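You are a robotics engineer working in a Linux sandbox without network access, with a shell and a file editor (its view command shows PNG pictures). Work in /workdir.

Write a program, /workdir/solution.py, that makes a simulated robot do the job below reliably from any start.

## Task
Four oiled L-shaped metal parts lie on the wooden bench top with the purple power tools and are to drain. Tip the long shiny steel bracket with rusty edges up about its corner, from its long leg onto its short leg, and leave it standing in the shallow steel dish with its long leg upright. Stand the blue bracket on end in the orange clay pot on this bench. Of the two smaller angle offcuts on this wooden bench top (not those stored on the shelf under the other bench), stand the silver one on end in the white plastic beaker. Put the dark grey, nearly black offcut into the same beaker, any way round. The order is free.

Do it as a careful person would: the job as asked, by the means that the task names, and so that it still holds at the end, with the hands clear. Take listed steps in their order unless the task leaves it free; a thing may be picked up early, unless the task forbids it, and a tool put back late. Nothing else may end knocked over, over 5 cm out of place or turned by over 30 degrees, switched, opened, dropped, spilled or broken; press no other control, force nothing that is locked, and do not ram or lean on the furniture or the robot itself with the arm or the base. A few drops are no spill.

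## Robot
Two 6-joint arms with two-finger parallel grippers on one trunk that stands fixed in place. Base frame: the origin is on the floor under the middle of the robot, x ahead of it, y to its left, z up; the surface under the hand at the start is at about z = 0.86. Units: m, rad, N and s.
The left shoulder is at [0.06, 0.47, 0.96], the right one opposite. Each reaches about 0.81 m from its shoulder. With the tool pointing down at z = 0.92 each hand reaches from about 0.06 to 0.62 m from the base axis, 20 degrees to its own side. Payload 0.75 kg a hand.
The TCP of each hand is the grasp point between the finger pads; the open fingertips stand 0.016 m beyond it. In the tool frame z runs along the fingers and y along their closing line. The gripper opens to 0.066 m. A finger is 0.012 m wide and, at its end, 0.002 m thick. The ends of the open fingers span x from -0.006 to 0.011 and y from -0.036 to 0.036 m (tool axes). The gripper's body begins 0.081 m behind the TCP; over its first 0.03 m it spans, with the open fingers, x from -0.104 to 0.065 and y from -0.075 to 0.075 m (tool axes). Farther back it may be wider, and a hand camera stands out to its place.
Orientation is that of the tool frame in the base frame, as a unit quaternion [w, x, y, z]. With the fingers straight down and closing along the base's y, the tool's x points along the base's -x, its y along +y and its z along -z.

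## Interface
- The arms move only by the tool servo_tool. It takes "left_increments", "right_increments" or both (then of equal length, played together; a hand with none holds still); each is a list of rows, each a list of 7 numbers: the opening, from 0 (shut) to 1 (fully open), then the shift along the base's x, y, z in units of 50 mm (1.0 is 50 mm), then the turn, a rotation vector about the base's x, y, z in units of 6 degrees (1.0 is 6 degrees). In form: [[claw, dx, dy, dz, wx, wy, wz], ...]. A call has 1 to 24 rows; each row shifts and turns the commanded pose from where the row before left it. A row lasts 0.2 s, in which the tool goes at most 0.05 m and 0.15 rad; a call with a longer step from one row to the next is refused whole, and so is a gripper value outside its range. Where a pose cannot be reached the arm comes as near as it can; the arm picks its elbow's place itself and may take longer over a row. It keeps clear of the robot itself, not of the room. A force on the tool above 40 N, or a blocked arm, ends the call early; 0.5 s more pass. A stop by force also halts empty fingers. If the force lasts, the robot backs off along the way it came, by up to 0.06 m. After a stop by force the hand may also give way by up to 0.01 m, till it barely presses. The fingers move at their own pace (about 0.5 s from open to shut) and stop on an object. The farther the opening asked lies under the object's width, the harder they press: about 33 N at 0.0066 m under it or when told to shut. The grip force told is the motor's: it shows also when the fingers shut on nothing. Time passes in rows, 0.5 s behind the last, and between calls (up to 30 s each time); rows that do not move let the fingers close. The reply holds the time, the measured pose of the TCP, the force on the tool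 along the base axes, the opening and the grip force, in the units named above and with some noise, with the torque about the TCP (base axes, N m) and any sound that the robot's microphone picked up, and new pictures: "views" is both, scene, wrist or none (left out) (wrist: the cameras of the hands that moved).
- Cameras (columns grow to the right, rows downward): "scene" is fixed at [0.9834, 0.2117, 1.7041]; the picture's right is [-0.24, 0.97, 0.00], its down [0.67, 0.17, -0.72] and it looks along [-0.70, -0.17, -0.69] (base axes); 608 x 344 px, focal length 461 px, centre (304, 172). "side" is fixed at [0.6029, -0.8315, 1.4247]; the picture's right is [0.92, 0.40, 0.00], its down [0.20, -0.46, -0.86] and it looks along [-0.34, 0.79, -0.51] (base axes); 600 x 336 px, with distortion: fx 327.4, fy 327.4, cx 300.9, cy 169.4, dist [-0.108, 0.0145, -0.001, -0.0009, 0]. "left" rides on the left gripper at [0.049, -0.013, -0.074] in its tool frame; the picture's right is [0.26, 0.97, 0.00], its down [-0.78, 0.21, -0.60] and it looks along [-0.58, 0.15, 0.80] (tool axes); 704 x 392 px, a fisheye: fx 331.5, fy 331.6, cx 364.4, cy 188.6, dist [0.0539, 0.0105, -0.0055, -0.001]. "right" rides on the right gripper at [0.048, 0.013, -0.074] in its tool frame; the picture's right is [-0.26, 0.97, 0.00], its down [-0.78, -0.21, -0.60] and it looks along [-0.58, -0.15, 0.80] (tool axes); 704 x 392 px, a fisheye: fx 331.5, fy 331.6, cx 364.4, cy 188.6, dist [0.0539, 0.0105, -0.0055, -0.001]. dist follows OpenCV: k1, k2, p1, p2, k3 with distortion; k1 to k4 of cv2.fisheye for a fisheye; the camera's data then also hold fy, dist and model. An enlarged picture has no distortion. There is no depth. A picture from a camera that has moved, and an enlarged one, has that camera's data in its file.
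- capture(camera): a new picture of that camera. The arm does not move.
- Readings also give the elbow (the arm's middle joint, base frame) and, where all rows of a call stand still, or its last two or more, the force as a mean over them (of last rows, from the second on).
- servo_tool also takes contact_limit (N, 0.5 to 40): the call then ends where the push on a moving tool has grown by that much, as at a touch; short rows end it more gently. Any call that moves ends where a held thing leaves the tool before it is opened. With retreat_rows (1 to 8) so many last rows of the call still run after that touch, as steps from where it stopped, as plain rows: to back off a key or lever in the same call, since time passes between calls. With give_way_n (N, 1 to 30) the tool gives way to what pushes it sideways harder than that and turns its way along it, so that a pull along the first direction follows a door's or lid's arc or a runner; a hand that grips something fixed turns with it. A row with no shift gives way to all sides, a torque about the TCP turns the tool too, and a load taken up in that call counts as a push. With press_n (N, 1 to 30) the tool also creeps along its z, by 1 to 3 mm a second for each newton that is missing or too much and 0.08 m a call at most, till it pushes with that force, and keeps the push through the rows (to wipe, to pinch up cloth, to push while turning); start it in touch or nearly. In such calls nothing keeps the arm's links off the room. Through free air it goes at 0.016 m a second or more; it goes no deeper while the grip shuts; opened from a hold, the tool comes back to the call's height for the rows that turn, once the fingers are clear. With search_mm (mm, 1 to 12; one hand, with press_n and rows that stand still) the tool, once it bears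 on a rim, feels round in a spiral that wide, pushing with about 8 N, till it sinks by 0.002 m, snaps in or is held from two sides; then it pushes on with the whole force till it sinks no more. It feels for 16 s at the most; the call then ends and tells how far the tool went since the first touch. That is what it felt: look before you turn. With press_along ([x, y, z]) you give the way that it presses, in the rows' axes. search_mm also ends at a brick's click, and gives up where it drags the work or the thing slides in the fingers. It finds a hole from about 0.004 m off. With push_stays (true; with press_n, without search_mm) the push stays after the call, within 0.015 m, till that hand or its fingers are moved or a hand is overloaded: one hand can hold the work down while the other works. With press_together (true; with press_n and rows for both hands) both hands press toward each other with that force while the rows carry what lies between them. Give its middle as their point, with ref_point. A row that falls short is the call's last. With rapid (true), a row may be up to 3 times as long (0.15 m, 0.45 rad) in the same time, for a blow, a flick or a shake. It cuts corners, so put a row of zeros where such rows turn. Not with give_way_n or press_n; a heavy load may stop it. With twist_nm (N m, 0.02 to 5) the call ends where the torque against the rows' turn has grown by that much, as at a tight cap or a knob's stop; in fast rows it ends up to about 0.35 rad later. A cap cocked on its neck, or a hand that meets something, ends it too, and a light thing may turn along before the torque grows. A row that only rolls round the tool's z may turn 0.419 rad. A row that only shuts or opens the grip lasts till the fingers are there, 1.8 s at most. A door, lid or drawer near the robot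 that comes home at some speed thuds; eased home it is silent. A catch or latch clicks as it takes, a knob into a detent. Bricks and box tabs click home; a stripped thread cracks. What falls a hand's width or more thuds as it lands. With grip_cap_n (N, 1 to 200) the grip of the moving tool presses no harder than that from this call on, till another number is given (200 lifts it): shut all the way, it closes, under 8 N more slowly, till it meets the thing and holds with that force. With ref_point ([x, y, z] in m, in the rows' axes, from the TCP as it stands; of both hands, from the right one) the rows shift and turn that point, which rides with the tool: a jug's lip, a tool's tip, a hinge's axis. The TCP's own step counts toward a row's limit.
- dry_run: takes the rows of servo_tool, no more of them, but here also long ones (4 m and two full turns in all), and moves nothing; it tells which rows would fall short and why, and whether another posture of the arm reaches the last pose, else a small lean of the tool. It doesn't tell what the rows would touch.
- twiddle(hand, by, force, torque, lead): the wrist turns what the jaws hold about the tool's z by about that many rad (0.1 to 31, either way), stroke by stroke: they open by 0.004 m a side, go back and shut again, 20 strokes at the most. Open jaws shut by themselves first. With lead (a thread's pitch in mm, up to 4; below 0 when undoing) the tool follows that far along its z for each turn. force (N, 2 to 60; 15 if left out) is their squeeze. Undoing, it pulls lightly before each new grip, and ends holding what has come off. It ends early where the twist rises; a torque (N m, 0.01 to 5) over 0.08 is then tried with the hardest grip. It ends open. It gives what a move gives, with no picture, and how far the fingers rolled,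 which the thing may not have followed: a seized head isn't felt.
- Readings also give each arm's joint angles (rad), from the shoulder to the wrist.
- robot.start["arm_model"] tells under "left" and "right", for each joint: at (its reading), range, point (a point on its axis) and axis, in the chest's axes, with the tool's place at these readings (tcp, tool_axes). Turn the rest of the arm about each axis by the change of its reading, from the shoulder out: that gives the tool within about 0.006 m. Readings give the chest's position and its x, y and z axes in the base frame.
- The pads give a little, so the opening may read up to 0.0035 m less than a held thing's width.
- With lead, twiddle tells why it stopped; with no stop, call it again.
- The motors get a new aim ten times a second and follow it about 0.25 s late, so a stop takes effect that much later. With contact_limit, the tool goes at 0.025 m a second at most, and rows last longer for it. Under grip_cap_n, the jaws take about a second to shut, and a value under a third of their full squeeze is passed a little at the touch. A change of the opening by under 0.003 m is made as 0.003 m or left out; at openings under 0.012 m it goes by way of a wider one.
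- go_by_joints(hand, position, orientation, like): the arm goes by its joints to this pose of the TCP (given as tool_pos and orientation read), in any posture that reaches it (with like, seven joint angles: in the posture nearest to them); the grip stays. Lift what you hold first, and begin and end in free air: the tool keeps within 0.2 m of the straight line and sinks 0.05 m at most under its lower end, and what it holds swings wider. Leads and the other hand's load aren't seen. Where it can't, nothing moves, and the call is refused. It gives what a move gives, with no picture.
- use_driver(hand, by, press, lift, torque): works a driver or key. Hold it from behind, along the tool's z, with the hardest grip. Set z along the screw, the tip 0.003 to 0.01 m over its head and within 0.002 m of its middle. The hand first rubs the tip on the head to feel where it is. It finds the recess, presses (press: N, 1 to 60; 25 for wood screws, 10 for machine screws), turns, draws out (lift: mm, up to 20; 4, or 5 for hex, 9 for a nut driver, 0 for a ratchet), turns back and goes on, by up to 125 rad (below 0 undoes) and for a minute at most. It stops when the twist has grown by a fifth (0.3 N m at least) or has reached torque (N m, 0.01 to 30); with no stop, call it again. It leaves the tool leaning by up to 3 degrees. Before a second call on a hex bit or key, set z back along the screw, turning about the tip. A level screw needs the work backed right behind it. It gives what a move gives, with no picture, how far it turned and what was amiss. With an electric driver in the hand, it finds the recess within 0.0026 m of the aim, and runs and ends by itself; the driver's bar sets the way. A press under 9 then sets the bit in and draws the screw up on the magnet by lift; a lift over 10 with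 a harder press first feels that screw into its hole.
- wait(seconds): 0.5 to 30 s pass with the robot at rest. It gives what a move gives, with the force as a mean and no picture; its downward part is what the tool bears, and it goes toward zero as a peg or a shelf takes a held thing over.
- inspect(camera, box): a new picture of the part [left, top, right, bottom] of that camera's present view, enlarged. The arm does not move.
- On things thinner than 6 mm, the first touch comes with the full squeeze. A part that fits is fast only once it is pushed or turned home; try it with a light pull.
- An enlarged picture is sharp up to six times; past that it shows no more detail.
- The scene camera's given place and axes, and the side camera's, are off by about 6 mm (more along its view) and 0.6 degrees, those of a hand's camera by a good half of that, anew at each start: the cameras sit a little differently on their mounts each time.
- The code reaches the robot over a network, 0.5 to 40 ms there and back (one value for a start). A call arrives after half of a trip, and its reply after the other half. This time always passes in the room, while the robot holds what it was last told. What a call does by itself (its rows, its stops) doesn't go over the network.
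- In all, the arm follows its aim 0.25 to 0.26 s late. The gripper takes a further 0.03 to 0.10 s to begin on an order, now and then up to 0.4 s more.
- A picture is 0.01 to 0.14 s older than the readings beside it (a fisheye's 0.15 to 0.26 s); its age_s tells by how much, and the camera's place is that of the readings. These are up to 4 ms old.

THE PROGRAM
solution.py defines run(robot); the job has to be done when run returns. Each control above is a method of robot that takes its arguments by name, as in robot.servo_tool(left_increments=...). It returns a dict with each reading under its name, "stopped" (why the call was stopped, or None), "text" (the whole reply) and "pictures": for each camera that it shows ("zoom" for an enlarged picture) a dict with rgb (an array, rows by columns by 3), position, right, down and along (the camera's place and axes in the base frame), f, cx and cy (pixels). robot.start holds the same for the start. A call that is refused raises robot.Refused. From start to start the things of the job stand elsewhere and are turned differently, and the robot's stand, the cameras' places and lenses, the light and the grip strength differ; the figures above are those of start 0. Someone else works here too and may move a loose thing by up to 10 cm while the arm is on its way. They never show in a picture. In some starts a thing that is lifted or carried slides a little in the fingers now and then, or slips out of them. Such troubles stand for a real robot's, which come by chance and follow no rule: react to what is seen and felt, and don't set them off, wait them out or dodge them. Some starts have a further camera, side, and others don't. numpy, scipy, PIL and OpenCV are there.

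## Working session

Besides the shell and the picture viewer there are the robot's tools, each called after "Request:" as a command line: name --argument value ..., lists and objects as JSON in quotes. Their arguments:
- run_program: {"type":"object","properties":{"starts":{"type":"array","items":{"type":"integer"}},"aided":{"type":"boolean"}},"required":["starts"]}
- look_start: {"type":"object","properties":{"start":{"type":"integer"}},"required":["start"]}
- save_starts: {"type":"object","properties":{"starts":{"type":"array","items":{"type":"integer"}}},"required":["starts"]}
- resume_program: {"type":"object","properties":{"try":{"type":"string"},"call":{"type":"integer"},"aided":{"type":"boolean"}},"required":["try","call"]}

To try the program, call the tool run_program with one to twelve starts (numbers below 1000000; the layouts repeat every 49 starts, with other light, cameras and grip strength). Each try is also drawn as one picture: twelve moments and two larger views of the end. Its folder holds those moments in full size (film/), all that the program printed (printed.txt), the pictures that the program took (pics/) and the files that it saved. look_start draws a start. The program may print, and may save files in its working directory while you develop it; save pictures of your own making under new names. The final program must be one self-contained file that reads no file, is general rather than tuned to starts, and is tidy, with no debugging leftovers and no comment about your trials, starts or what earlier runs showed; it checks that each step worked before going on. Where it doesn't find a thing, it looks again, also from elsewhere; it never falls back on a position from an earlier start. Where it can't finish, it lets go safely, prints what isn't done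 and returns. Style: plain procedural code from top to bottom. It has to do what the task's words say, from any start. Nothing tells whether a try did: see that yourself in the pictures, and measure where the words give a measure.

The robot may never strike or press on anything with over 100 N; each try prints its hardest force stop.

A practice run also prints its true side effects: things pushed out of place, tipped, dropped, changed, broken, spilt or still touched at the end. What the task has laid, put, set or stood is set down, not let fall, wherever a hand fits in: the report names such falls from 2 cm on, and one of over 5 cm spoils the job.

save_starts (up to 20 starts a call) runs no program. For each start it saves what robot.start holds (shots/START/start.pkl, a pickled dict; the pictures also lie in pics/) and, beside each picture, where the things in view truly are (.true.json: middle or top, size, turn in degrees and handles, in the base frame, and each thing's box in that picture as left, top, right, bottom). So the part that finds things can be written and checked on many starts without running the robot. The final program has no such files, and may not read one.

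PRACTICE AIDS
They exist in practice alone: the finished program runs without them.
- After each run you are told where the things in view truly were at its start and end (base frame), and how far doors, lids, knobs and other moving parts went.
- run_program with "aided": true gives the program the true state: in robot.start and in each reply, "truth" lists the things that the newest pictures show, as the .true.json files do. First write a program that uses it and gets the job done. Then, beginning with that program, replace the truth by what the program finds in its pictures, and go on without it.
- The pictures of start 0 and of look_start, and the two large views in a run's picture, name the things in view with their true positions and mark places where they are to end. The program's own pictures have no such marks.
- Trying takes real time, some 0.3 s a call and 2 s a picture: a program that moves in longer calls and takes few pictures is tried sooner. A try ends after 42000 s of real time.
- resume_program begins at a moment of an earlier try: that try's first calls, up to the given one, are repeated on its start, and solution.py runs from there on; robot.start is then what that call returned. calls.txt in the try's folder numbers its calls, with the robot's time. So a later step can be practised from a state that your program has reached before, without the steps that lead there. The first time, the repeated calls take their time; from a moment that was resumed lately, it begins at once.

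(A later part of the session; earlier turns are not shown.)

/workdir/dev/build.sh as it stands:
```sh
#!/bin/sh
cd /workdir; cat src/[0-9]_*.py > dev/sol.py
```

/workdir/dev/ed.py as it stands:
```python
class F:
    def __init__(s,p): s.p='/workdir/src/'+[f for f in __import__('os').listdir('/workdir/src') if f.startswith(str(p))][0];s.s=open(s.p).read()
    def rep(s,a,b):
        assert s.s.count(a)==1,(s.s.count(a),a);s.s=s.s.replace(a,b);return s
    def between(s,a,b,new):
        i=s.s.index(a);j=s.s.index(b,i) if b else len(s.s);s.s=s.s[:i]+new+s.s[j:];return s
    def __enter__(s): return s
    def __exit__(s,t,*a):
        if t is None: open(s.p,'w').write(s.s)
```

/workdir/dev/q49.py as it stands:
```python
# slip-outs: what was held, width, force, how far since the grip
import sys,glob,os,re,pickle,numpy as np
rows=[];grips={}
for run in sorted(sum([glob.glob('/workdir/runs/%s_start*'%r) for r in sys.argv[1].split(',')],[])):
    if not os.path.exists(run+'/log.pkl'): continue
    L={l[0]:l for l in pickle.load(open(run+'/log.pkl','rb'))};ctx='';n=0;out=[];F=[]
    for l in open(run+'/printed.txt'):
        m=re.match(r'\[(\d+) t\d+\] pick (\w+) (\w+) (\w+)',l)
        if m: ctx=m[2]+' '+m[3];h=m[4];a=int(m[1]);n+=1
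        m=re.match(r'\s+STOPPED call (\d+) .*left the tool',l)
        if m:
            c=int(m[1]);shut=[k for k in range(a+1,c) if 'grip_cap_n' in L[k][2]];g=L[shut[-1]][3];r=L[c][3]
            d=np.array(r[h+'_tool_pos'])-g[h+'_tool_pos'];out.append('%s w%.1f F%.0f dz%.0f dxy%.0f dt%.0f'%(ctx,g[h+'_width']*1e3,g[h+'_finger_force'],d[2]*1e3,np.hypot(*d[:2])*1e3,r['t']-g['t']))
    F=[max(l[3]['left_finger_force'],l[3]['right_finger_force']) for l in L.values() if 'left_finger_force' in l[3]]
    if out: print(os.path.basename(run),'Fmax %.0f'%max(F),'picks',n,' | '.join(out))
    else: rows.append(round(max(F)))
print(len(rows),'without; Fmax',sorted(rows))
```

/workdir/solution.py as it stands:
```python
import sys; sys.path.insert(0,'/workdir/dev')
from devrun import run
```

View /tmp/a.png

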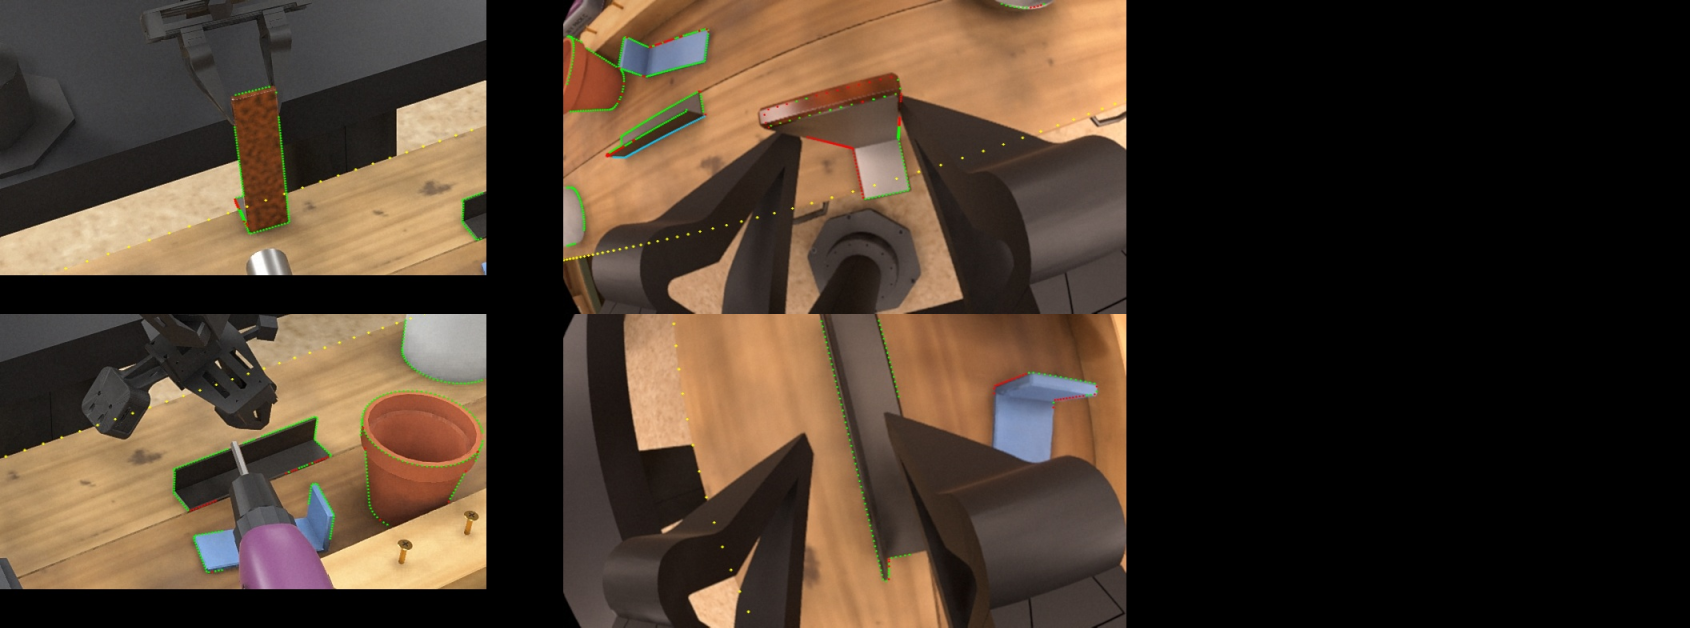

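```bash
cd /workdir; cat src/3_sight.py
```

```text
# ---------------------------------------------------------------- pictures

def new_view(w, camera, picture):
    """A picture with its camera's data and, for each colour, how well each pixel has it."""
    image = cv2.GaussianBlur(picture["rgb"].astype(np.float32), (0, 0), 0.7)
    logs = np.log(image + 8)
    red, yellow, light = logs[..., 0] - logs[..., 1], logs[..., 1] - logs[..., 2], logs.mean(-1)
    wood = (red > 0.12) & (red < 0.45) & (yellow > 0.28) & (yellow < 0.7) & (light > 4.2)
    light = light - (np.median(light[wood]) if wood.sum() > 500 else 5.0)
    plain = ramp(red, -0.25, -0.13) * ramp(yellow, -0.2, -0.1)
    colours = {
        "grey": plain * ramp(red + yellow, 0.42, 0.2) * ramp(light, -0.8, -0.45),
        "dark": plain * np.maximum(ramp(red + yellow, 0.65, 0.4) * ramp(light, -0.15, -0.45),
                                   ramp(red + yellow, 0.38, 0.24) * ramp(light, 0.18, -0.06)),
        "blue": ramp(red, -0.06, -0.18) * ramp(yellow, -0.05, -0.15),
        "clay": ramp(red, 0.35, 0.55) * ramp(yellow, 0.0, 0.15),
        "purple": ramp(red, 0.1, 0.25) * ramp(yellow, -0.08, -0.2),
        "pale": ramp(light, 0.08, 0.28) * ramp(yellow, 0.12, 0.22),
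    }
    colours["steel"] = np.maximum(colours["grey"], colours["clay"])
    axes = Rotation.from_matrix(np.array([picture[k] for k in ("right", "down", "along")]).T)
    frame, joints = pose(axes.as_matrix(), picture["position"]), None
    if camera in HANDS:
        frame, joints = inv(read_tool(w, camera)) @ frame, read_joints(w, camera)
    return Record(camera=camera, picture=picture, image=image, colours=colours, frame=frame,
                  joints=joints, drift=None, arms=None)


def camera_at(w, view, x=None):
    x = (w.x if x is None else x).copy()
    frame = twist(x[..., SLOT[view.camera]], view.frame[:3, 3]) @ view.frame
    if view.drift is not None:
        x[..., SLOT[view.camera + " drift"]] = view.drift
    return tool_at(w, view.camera, view.joints, x) @ frame if view.camera in HANDS else frame


def project(picture, points):
    """The pixels of points that are given in the camera's frame."""
    radius, depth = np.hypot(points[..., 0], points[..., 1]) + 1e-12, points[..., 2]
    angle, k = np.arctan2(radius, depth), picture.get("dist")
    if picture.get("model") == "fisheye":
        reach = angle * np.polyval([k[3], k[2], k[1], k[0], 1], angle ** 2)
    else:
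        reach = np.tan(np.minimum(angle, 1.2))
        if k is not None:
            reach = reach * np.polyval([k[4], k[1], k[0], 1], reach ** 2)
    flat = points[..., :2] * np.where(angle < 1.3, reach / radius, 1e3 / radius)[..., None]
    focal = (picture["f"], picture.get("fy", picture["f"]))
    return flat * focal + (picture["cx"] - 0.5, picture["cy"] - 0.5)


def in_picture(picture, pixels, border=4):
    size = np.array(picture["rgb"].shape[1::-1])
    return ((pixels > border) & (pixels < size - 1 - border)).all(-1)


def sample(image, pixels):
    return cv2.remap(image, pixels.astype(np.float32), None, cv2.INTER_LINEAR)


def hidden(w, view, eye, places, points):
    """Which points the robot and the things at these places hide from a view's eye."""
    if view.arms is None:
        view.arms = [solid for hand in HANDS for solid in arm_solids(w, hand)]
    out = behind_blocks(view.arms, eye, points, 0.0015 if view.camera in HANDS else 0.004)
    solids = []
    for name, frame in places.items():
        if name in CUPS:
            out |= behind_wall(name, apply(inv(frame), eye), apply(inv(frame), points))
        else:
            solids += part_blocks(name, frame) if name in PARTS else blocks(OUTFIT, frame)
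    return out | behind_blocks(solids, eye, points, 0.001) if solids else out


# ---------------------------------------------------------------- outlines

def prism_edges(front, back, step):
    """Points on the edges of a prism: place, direction, and for the two faces that meet
    there the outward normal and the direction into the face."""
    rows, count = [], len(front)
    cap = unit(np.cross(front, np.roll(front, -1, 0)).sum(0))
    cap *= np.sign(cap @ (front[0] - back[0]))
    spin = np.sign(np.cross(front, np.roll(front, -1, 0)).sum(0) @ cap)
    along, deep = unit(np.roll(front, -1, 0) - front), unit(back - front)
    sides = spin * unit(np.cross(deep, along))
    for i in range(count):
        j = (i + 1) % count
        inward = spin * np.cross(cap, along[i])
        for start, end, faces in (
                (front[i], back[i], (sides[i], along[i], sides[i - 1], -along[i - 1])),
                (front[i], front[j], (sides[i], deep[i], cap, inward)),
                (back[i], back[j], (sides[i], -deep[i], -cap, inward))):
            n = max(1, round(norm(end - start) / step))
            piece = (end - start) / n
            rows += [(start + piece * (k + 0.5), piece, *faces) for k in range(n)]
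    return np.array(rows)


def part_edges(name):
    a, b, width, t = PARTS[name]
    profile = np.array([(0, 0, 0), (a, 0, 0), (a, 0, t), (t, 0, t), (t, 0, b), (0, 0, b)])
    return prism_edges(profile - (0, width / 2, 0), profile + (0, width / 2, 0), 0.003)


def finger_outline(opening):
    """The edges of the open fingers' inner faces, as their own camera sees them."""
    corners = np.array([(-0.0113, 0.0021, -0.015), (-0.0019, 0, 0.0165),
                        (0.0083, 0, 0.0165), (0.0183, 0.0021, -0.015)]) + (0, opening / 2, 0)
    rows, inside = [], corners.mean(0) + (0, 0.01, 0)
    for start, end, count in zip(corners, corners[1:], (16, 8, 16)):
        points = np.linspace(start, end, count + 2)[1:-1]
        rows += [(point, points[1] - points[0], inside - point) for point in points]
    return np.vstack([rows, np.multiply(rows, (1, -1, 1))])


def barrel_edges():
    circle = np.roll(turn(2, np.arange(16) * np.pi / 8)[..., 0], 1, axis=1)
    return np.vstack([prism_edges(apply(frame, front * circle - (half[0], 0, 0)),
                                  apply(frame, 0.028 * circle + (half[0], 0, 0)), 0.006)
                      for (frame, half, _), front in zip(blocks(BARRELS), (0.025, 0.028))])


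def batten_edges():
    middle, half, _, _ = BATTEN
    top = middle + np.array([(-1, -1, 1), (1, -1, 1), (1, 1, 1), (-1, 1, 1)]) * half
    return prism_edges(top, top - 1e-4 * UP, 0.005)


EDGES = {name: part_edges(name) for name in PARTS}
EDGES.update(purple=barrel_edges(), pale=batten_edges())
STEP = 1e-5


def prism_outline(edges, eye, counted=True):
    """Place, direction and inward direction of each edge point, and whether it lies between
    a (counted) face that the eye sees and one that it doesn't."""
    first, second = ((((eye - edges[:, :1]) * edges[:, [2, 4]]).sum(2) > 0) & counted).T
    inward = np.where(first[:, None], edges[:, 3], edges[:, 5])
    return np.stack([edges[:, 0], edges[:, 1], inward], 1), first != second


def part_outline(name, colour, eye, up):
    """The outline of the faces that show a colour, and that of the part's other faces: bare metal
    mirrors the wood, unless it faces upward or mirrors a leg that does. The steel bracket is
    bare on its inner faces only; the others have the colour of clay."""
    edges, solids = EDGES[name], part_blocks(name)
    points, normals = edges[:, 0], edges[:, [2, 4]]
    inner = np.isclose((normals * edges[:, :1]).sum(2), PARTS[name][3])
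    faces = inner ^ (colour == "clay") if name == "steel" else True
    lit = (normals @ up > 0.4) | (inner & (max(up[0], up[2]) > 0.7)) | (colour in ("blue", "clay"))
    lit_rows, lit_rim = prism_outline(edges, eye, faces & lit)
    rows, rim = prism_outline(edges, eye)
    backed = behind_blocks(solids, 2 * points - eye, points, -0.0002)
    keep = ~behind_blocks(solids, eye, points, -0.0002) & ~(backed & rim)
    return lit_rows[lit_rim & keep], rows[rim & keep & prism_outline(edges, eye, faces & ~lit)[1]]


def cup_outline(name, eye, step=0.004):
    """The rim, the sides and the near half of the foot."""
    def ring(radius, z, angles, inward):
        out = turn(2, angles)[..., 0]
        return np.stack([radius * out + z * UP, step * np.cross(UP, out), inward * UP - out], 1)

    profile, facing = CUPS[name].profile, np.arctan2(eye[1], eye[0])
    rows = [ring(*profile[-1], np.arange(0, 2 * np.pi, step / profile[-1][0]), 0)]
    for (r0, z0), (r1, z1) in zip(profile, profile[1:]):
        slope = (r1 - r0) / (z1 - z0)
        cosine = (r0 + slope * (eye[2] - z0)) / norm(eye[:2])
        if abs(cosine) >= 1 or name == "dish" or z1 - z0 < step:
            continue
        half = np.arccos(cosine)
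        if z0 == 0:
            rows.append(ring(r0, 0, facing + np.arange(-half, half, step / r0), 1))
        for out in turn(2, [facing - half, facing + half])[..., 0]:
            rows.append([((r0 + slope * (z - z0)) * out + z * UP, step * (slope * out + UP), -out)
                         for z in np.arange(z0 + step, z1 - step / 2, step)])
    return np.vstack(rows)


def outline_rows(w, name, colour, eye, up):
    """The outline that has a thing's colour inside it, and the one that may have any."""
    if name in PARTS:
        return part_outline(name, colour, eye, up)
    if name in CUPS:
        rows = cup_outline(name, eye)
    elif name in HANDS:
        rows = finger_outline(w.reply[name + "_width"])
    else:
        rows, rim = prism_outline(EDGES[colour], eye)
        if colour == "pale":
            rim &= ~behind_blocks(blocks(OUTFIT[1:]), eye, rows[:, 0], 0.0)
        rows = rows[rim]
    return rows, rows[:0]


def outline(w, view, name, colour, cameras, frames, others):
    """The outline that a thing (or a hand's fingertips) should show in a view: pixels, outward
    normals, weights, and how the pixels move with each unknown. The cameras and frames are
    the present ones, followed by those after a small step in each unknown."""
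    frame = inv(cameras[0]) @ frames[0]
    rows, mirrors = outline_rows(w, name, colour, inv(frame)[:3, 3], frames[0, 2, :3])
    rows, coloured = np.vstack([rows, mirrors]), np.arange(len(rows) + len(mirrors)) < len(rows)
    pixels = project(view.picture, apply(frame, rows[:, 0]))
    keep = coloured | (cdist(pixels, pixels[coloured]).min(1, initial=9) > 4)
    keep &= in_picture(view.picture, pixels)
    if name in COLOUR and keep.any():
        keep &= ~hidden(w, view, cameras[0, :3, 3], others, apply(frames[0], rows[:, 0]))
    if keep.sum() < 3:
        return None
    rows, points, pixels, coloured = rows[keep], rows[keep, 0], pixels[keep], coloured[keep]
    nearby = project(view.picture, apply(frame, points[:, None] + STEP * np.eye(3)))
    slope = np.swapaxes(nearby - pixels[:, None], 1, 2) / STEP
    tangent, inward = (np.einsum("nij,nj->ni", slope, rows[:, k]) for k in (1, 2))
    normals = unit(tangent)[:, ::-1] * (1, -1)
    normals *= -np.sign((normals * inward).sum(1))[:, None]
    change, about = (inv(cameras[1:] @ frame) @ frames[1:] - np.eye(4)) / STEP, middle_of(name)
    motion = np.vstack([(change[:, :3, 3] + change[:, :3, :3] @ about).T,
                        change[:, 2, 1], change[:, 0, 2], change[:, 1, 0]])
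    flow = np.concatenate([slope, np.cross((points - about)[:, None], slope)], -1)
    trust = np.where(coloured, 1, 0.4)
    return Record(view=view, pixels=pixels, normals=normals, flow=flow, motion=motion,
                  weight=trust * np.minimum(norm(tangent, axis=1) / 4, 1), coloured=coloured,
                  length=trust * norm(rows[:, 1], axis=1), colour=view.colours[colour])


def outlines(w, views, names):
    steps = w.x + STEP * np.vstack([np.zeros(len(w.x)), np.eye(len(w.x))])
    places = {name: where(w, name) for name in w.things}
    cameras = [camera_at(w, view, steps) for view in views]
    found = []
    for name in names:
        frames, others = where(w, name, steps), without(places, name)
        colours = TWO_COLOURS.get(name, [COLOUR.get(name, "dark")])
        found += [outline(w, view, name, colour, camera, frames, others)
                  for view, camera in zip(views, cameras) for colour in colours
                  if name in (view.camera, *COLOUR)]
    return [line for line in found if line]


def nearest_edges(line, radius):
    """For each outline point, how far along its normal the best edge lies, and how good it is."""
    offsets = np.arange(-radius - 3, radius + 3.1, 0.5)
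    pixels = line.pixels[:, None] + line.normals[:, None] * offsets[:, None]
    tangent = (line.normals[:, ::-1] * (1, -1))[:, None]
    values = sum(sample(line.view.image, pixels + k * tangent) for k in (-1.5, 0, 1.5)) / 3
    slope = norm(values[:, 2:] - values[:, :-2], axis=2)
    before, here, after = slope[:, 4:-6], slope[:, 5:-5], slope[:, 6:-4]
    colour = sample(line.colour, pixels)
    inside = np.max([colour[:, k:k - 12] for k in (1, 2, 3, 4)], 0)
    inside = np.maximum(inside, 0.6 * ~line.coloured[:, None])
    outside, offsets = np.mean([colour[:, k:k - 12] for k in (9, 10, 11)], 0), offsets[6:-6]
    peak = (here >= before) & (here > after)
    quality = here / (here + 12) * (0.15 + inside) * (1 - 0.6 * outside) * peak
    best = np.arange(len(quality)), (quality * np.exp(-0.5 * (offsets / radius) ** 2)).argmax(1)
    bend = np.minimum(before[best] - 2 * here[best] + after[best], -1e-6)
    fraction = np.clip(0.25 * (before[best] - after[best]) / bend, -0.5, 0.5)
    return offsets[best[1]] + fraction, quality[best]


def support(w, views, *names):
    """How much of the things' outline is in sight (m), and what share of it the pictures show."""
    seen = shown = 0.0
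    for line in outlines(w, views, names):
        offset, quality = nearest_edges(line, 3)
        seen += line.length.sum()
        shown += (line.length * ramp(quality, 0.05, 0.35) * ramp(np.abs(offset), 2.5, 1.0)).sum()
    return seen, shown / max(seen, 1e-6)


# ---------------------------------------------------------------- fitting

def align(w, views, names, mean):
    """Try errors for those that lay the outlines on their colours: at random and ever finer,
    then along each direction in which the outlines can still slide."""
    values, vectors = np.linalg.eigh(w.cov)
    root = vectors * np.sqrt(np.maximum(values, 0))
    best = np.linalg.lstsq(root, w.x - mean, rcond=1e-6)[0]
    for scale in (1.2, 0.6, 0.3, 0.15, 0.0, 0.0):
        lines = outlines(w, views, names)
        flows = [line.flow[::2] @ (line.motion @ root) for line in lines]
        effect = np.zeros_like(root)
        for line, flow in zip(lines, flows):
            across = np.einsum("ni,nij->nj", line.normals[::2], flow)
            effect += across.T @ across / len(across)
        strength, directions = np.linalg.eigh(effect)
        directions = directions[:, strength > 1].T
        if not len(directions):
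            return
        steps = (scale * w.random.standard_normal((600, len(directions))) if scale
                 else np.kron(np.linspace(-2.5, 2.5, 41)[:, None], np.eye(len(directions))))
        steps = np.vstack([np.zeros(len(directions)), steps]) @ directions
        score = -0.25 * ((best + steps) ** 2).sum(1)
        for line, flow in zip(lines, flows):
            moved = line.pixels[::2, None] + np.swapaxes(flow @ steps.T, 1, 2)
            gap = np.clip(0.4 * scale * np.sqrt((flow ** 2).sum(-1).mean()), 2, 8)
            soft = cv2.GaussianBlur(line.colour, (0, 0), gap * 0.7)
            out = gap * line.normals[::2, None]
            score += line.weight[::2] @ (sample(soft, moved - out) - sample(soft, moved + out))
        best = best + steps[score.argmax()]
        w.x = mean + root @ best


def refine(w, views, names, mean, radii=(6, 4, 3, 2, 2)):
    """Pull the outlines onto the edges in the pictures. Gives the new covariance."""
    floor = np.diag([0.0004 ** 2] * 3 + [(0.3 * DEG) ** 2] * 3)
    cov = w.cov
    for radius in radii:
        edges = [(line, *nearest_edges(line, radius)) for line in outlines(w, views, names)]
        start = w.x
        for _ in range(3):
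            information, pull = np.zeros_like(w.cov), np.zeros_like(w.x)
            for line, offset, quality in edges:
                slope = np.einsum("ni,nij->nj", line.normals, line.flow)
                miss = offset - slope @ (line.motion @ (w.x - start))
                doubt = (1 + (miss / (0.4 * radius)) ** 2) ** 2
                weight = line.weight * quality * (quality > 0.1) / doubt
                normal = (slope.T * weight) @ slope
                soften = line.motion.T @ inv(np.eye(6) + normal @ floor)
                information += soften @ normal @ line.motion
                pull += soften @ ((slope.T * weight) @ offset
                                  + normal @ line.motion @ (start - mean))
            cov = np.linalg.solve(np.eye(len(mean)) + w.cov @ information, w.cov)
            w.x = mean + cov @ pull
    return (cov + cov.T) / 2


def resting_poses(name):
    """The rotations in which a thing can rest on the bench, the usual one first."""
    if name not in PARTS:
        return [np.eye(3)]
    roof = turn(1, np.pi - np.arctan2(PARTS[name][1], PARTS[name][0]))
    others = [turn(0, np.pi / 2), turn(0, -np.pi / 2), turn(1, -np.pi / 2)]
    return [np.eye(3), roof] + (others if name in BRACKETS else others[:1])


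def levelled(name, frame):
    """The pose of rest on the top that is nearest to a part's pose."""
    ups = np.array([frame[:3, :3] @ rotation[2] for rotation in resting_poses(name)])
    up = ups[ups[:, 2].argmax()]
    tilt = unit(np.cross(up, UP)) * np.arccos(min(up[2], 1))
    level = twist(np.append(np.zeros(3), tilt), apply(frame, middle_of(name))) @ frame
    return raised(level, -height_of(name, level))


def template(name, rotation):
    """A thing's pose at rest about the origin, points of its colour, and points around it."""
    if name == "bench":
        inside, ring = [], []
        for frame, half, _ in blocks(BARRELS):
            along = np.linspace(0.008 - half[0], half[0] - 0.008, 8)
            inside.append(apply(frame, grid(along, [-0.015, 0.015], [0.0])))
            beyond = half[0] + 0.025
            ring += [apply(frame, grid(along, [-0.042, 0.042], [0.0])),
                     apply(frame, grid([-beyond, beyond], [-0.015, 0, 0.015], [0.0]))]
        return np.eye(4), np.vstack(inside), np.vstack(ring)
    if name in CUPS:
        (r0, _), (r1, height) = CUPS[name].profile[0], CUPS[name].profile[-1]
        circle = turn(2, np.arange(16) * np.pi / 8)[..., 0]
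        rim = height * UP
        inside = [0.8 * r0 * circle + 0.01 * UP, (r1 - 0.006) * circle + rim,
                  0.5 * r1 * circle + rim]
        ring = [(r1 + 0.01) * circle + rim, (r1 + 0.005) * circle]
        return np.eye(4), np.vstack(inside), np.vstack(ring)
    points = block_points(part_blocks(name), 0.01) @ rotation.T
    frame = pose(rotation, -np.append((points.min(0) + points.max(0))[:2] / 2, points[:, 2].min()))
    solids = part_blocks(name, frame)
    inside = block_points([(f, np.maximum(half - 0.005, 0), 0) for f, half, _ in solids], 0.012)
    ring = grid(np.arange(-0.11, 0.111, 0.01), np.arange(-0.11, 0.111, 0.01), [0.0])
    shadow = np.min([block_distance(solids, ring + z * UP) for z in np.arange(0, 0.05, 0.004)], 0)
    return frame, inside, ring[np.abs(shadow - 0.012) < 0.0055]


def edge_margin(w, points):
    """How far points lie within the edges of the bare top."""
    local = apply(inv(where(w, "bench")), points)[..., :2]
    return np.minimum(local - FREE_TOP[0], FREE_TOP[1] - local).min(-1)


def has_room(w, name, frame):
    """Whether a thing could be there: on the top, and not inside another."""
    if name == "bench":
        return True
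    points = apply(frame, PART_POINTS[name] if name in PARTS else template(name, None)[1])
    others = obstacles(w, None, [name] + [part for part in PARTS if GOAL[part] == name])
    footprint = points * (1, 1, 0) + (BENCH_Z + 0.002) * UP
    gaps = np.min([distance(others, np.stack([points, footprint], 1))]
                  + [norm(points[:, :2] - cup[:2, 3], axis=1) - 0.035 for _, cup in others.cups], 0)
    return edge_margin(w, points.mean(0)) > 0 and (gaps < 0.004).mean() < 0.12


def is_propped(w, name, frame):
    """Whether a part lies askew so, with one end or side on something."""
    points = apply(frame, PART_POINTS[name])
    gaps = distance(obstacles(w, None, [name]), points[:, None])
    return (edge_margin(w, points.mean(0)) > 0 and -0.006 < height_of(name, frame) < 0.045
            and gaps.min() < 0.012 and (gaps < -0.004).mean() < 0.1
            and shifted(frame, levelled(name, frame), name) > 0.008)


def shifted(before, after, name):
    """How far the farthest point of a part has gone between two poses."""
    return norm(apply(before, PART_POINTS[name]) - apply(after, PART_POINTS[name]), axis=1).max()


def end_for_end(name, frame):
    return twist(np.append(np.zeros(3), np.pi * UP), apply(frame, middle_of(name))) @ frame


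def colour_map(w, views, name, points):
    """How well the views that reach each point of a grid show a thing's colour there."""
    others = without({other: where(w, other) for other in w.things}, name)
    total, weights, rough = 0.1, 0.3, points[1::3, 1::3]
    for view in views:
        camera = camera_at(w, view)
        pixels = project(view.picture, apply(inv(camera), points))
        clear = ~hidden(w, view, camera[:3, 3], others, rough.reshape(-1, 3))
        weight = cv2.resize(np.float32(clear.reshape(rough.shape[:2])), pixels.shape[1::-1])
        weight *= in_picture(view.picture, pixels)
        total = total + weight * sample(view.colours[COLOUR[name]], pixels)
        weights = weights + weight
    return total / weights


def likely_poses(w, views, name, rotations, possible, count):
    """Slide a thing's template over the top and give the poses at which its colour fits best."""
    cell, pad, low, high = 0.004, 80, (0.12, -0.76), (0.86, 0.76)
    if name != "bench":
        low, high = np.add(FREE_TOP, where(w, "bench")[:2, 3]) + [[-0.06], [0.06]]
    xs, ys = np.arange(low[0], high[0], cell), np.arange(low[1], high[1], cell)
    cells = grid(xs, ys, [BENCH_Z]).reshape(len(xs), len(ys), 3)
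    layers, peaks, within = {}, [], name == "bench" or edge_margin(w, cells) > 0

    def mean_at(points):
        steps = np.round(points / (cell, cell, 0.01)).astype(int) + (pad, pad, 0)
        for level in set(steps[:, 2]) - set(layers):
            layer = colour_map(w, views, name, cells + 0.01 * level * UP)
            layers[level] = np.pad(layer, pad, mode="edge")
        return sum(layers[k][i:i + len(xs), j:j + len(ys)] for i, j, k in steps) / len(steps)

    for rotation in rotations:
        frame, inside, ring = template(name, rotation)
        for spin in turn(2, np.arange(0, 360, 7.5 if name in PARTS else 360) * DEG):
            score = np.float32(mean_at(inside @ spin.T) - 0.7 * mean_at(ring @ spin.T))
            tops = (score == cv2.dilate(score, np.ones((9, 9)))) & (score > 0.1) & within
            scores, places = score[tops], cells[tops]
            peaks += [(scores[k], pose(spin, places[k]) @ frame) for k in np.argsort(-scores)[:4]]
    chosen, corners, needed = [], np.vstack([middle_of(name), 0.05 * np.eye(3)]), 0.0
    for score, frame in sorted(peaks, key=lambda peak: -peak[0]):
        if len(chosen) >= count or score < needed:
            break
        gaps = norm(apply(np.reshape(chosen, (-1, 4, 4)), corners) - apply(frame, corners), axis=2)
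        crowded = (gaps[:, 0] < 0.06).sum() >= max(6, 0.6 * count)
        if not crowded and gaps.max(1).min(initial=1) > 0.03 and possible(w, name, frame):
            chosen += [frame] + [end_for_end(name, frame)] * (name in PARTS)
            needed = max(needed, 0.45 * score)
    return chosen


def remembered(w):
    return w.x.copy(), w.cov.copy(), dict(w.things)


def can_rest(_, name, frame):
    """Whether a part's lowest point is at a height at which its cup or the top can bear it."""
    return -0.005 < height_of(name, frame) < CUPS[GOAL[name]].seat + 0.008


def try_poses(w, views, name, frames, spread, needed, hand=None, possible=None):
    """Fit a thing from each of these poses (in the tool's frame, if a hand holds it). Gives the
    best possible fit that shows the needed share of its outline and beats the present pose."""
    def evidence():
        seen, share = support(w, views, name)
        return seen * (share - (0.2 if hand else 0.35)), share

    kept, winner = (w.x, w.cov, w.things), None
    best = max(1.1 * evidence()[0] + 0.02 if name in w.things else 0, 0.01 if hand else 0.04)
    for frame in frames:
        w.x, w.cov, w.things = kept[0].copy(), kept[1].copy(), dict(kept[2])
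        set_thing(w, name, frame, spread, hand)
        mean = w.x.copy()
        align(w, views, [name], mean)
        refine(w, views, [name], mean, (4, 3, 2))
        (score, share), frame = evidence(), where(w, name)
        if score > best and share > needed and (hand or possible(w, name, frame)):
            best, winner = score, inv(where(w, hand)) @ frame if hand else frame
    w.x, w.cov, w.things = kept
    return winner


def search(w, views, name, rotations, needed=0.45):
    """Look all over the top for a thing that rests in one of these rotations."""
    frames = []
    for rank, rotation in enumerate(rotations):
        count = 10 if name in PARTS and rank == 0 else 4
        frames += likely_poses(w, views, name, [rotation], has_room, count)
    spread = SQUARE if name == "bench" else LYING
    return try_poses(w, views, name, frames, spread, needed, possible=has_room)


def search_propped(w, views, name):
    """Look all over the top for a part that has fallen with one end or side onto something."""
    angles = np.arange(-30, 31, 15) * DEG
    tilts = rotation_of(grid(angles, angles, [0.0]))
    rotations = [tilt @ rotation for rotation in resting_poses(name) for tilt in tilts]
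    frames = likely_poses(w, views, name, rotations, is_propped, 60)
    return try_poses(w, views, name, frames, ASKEW, 0.55, possible=is_propped)


def search_cup(w, views, name, frame, needed):
    """Look for a part that stood so in its cup and may have tipped."""
    return try_poses(w, views, name, leaning_poses(name, frame), LOOSE, needed, possible=can_rest)


def swivelled_poses(frame):
    """The poses to which a held part may have turned between the fingers."""
    return twist(np.outer(np.arange(-84, 85, 14) * DEG, (0, 0, 0, 0, 1, 0)), FINGERTIP) @ frame


def leaning_poses(name, frame):
    """The poses to which a part that stood so in its cup may have tipped."""
    corners = apply(frame, CORNERS[name])
    foot = corners[corners[:, 2] < corners[:, 2].min() + 0.02]
    heading = np.arctan2(frame[1, 2], frame[0, 2])
    count, angles = (4, (25, 60, 80)) if name == "steel" else (6, (12, 24))
    return [frame] + [twist(np.append(np.zeros(3), angle * DEG * np.cross(UP, ahead)),
                            foot[(foot @ ahead - foot[:, 2]).argmax()]) @ frame
                      for ahead in turn(2, heading + np.arange(count) * 2 * np.pi / count)[..., 0]
                      for angle in angles]


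def update(w, views, names):
    """Fit the named things and the cameras to new pictures, and keep the result. A background
    of a thing's own colour can mislead the alignment, so the edges are also tried alone."""
    mean, fits = w.x.copy(), []
    for aligned in ([name for name in names if name not in contents(w, "beaker")], []):
        w.x = mean.copy()
        align(w, views, aligned, mean)
        cov = refine(w, views, names, mean)
        seen, share = support(w, views, *names)
        fits.append((seen * (share - 0.35) + 0.03 * bool(aligned), w.x, cov))
    _, w.x, w.cov = max(fits, key=lambda fit: fit[0])
    for name, thing in w.things.items():
        frame = twist(w.x[SLOT[name]], thing.about) @ thing.frame
        w.things[name] = Record(frame=frame, hand=thing.hand,
                                about=thing.about if thing.hand else apply(frame, middle_of(name)))
        w.x[SLOT[name]] = 0


def fit_fingers(w, view):
    """Learn how a hand's camera sits on its mount from where it sees the open fingers."""
    hand = view.camera
    for _ in range(3):
        if w.arms[hand].sighted or w.reply[hand + "_width"] < 0.06:
            return
        kept = remembered(w)
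        update(w, [view], [hand])
        w.arms[hand].sighted = support(w, [view], hand)[1] > 0.65
        if not w.arms[hand].sighted:
            w.x, w.cov, w.things = kept
```

```bash
cd /workdir/dev; cat > /tmp/e2.py <<'E'
import sys;sys.path.insert(0,'/workdir/dev')
from ed import F
with F(6) as f:
    f.rep('for step in range(90):','for step in range(120):')
    f.rep('''            elif step > 80:
''','''            elif step > 110:   # the last steps are kept for putting a part down
''')
E
python /tmp/e2.py; sh build.sh; cd ..; cp dev/sol.py solution.py; cp dev/sol.py dev/sol_026.py; python -c "import solution; print(solution.run)"; rm -rf __pycache__; awk 'length>100' solution.py; python dev/unused.py | grep -v shadows; grep -nE 'open\(|pickle|truth|imread|np\.load|np\.save|imwrite|print\(' solution.py; grep -niE '#.*(start|trial|run |tried)' solution.py; wc solution.py
```

```text
<function run at 0x7fc78ac856c0>
unused def run
2187:            print(f"Setback: {setback}")
2203:        print(f"{state}: {TITLE[name]} standing in {TITLE[GOAL[name]]}")
  2203  13645 104375 solution.py
```

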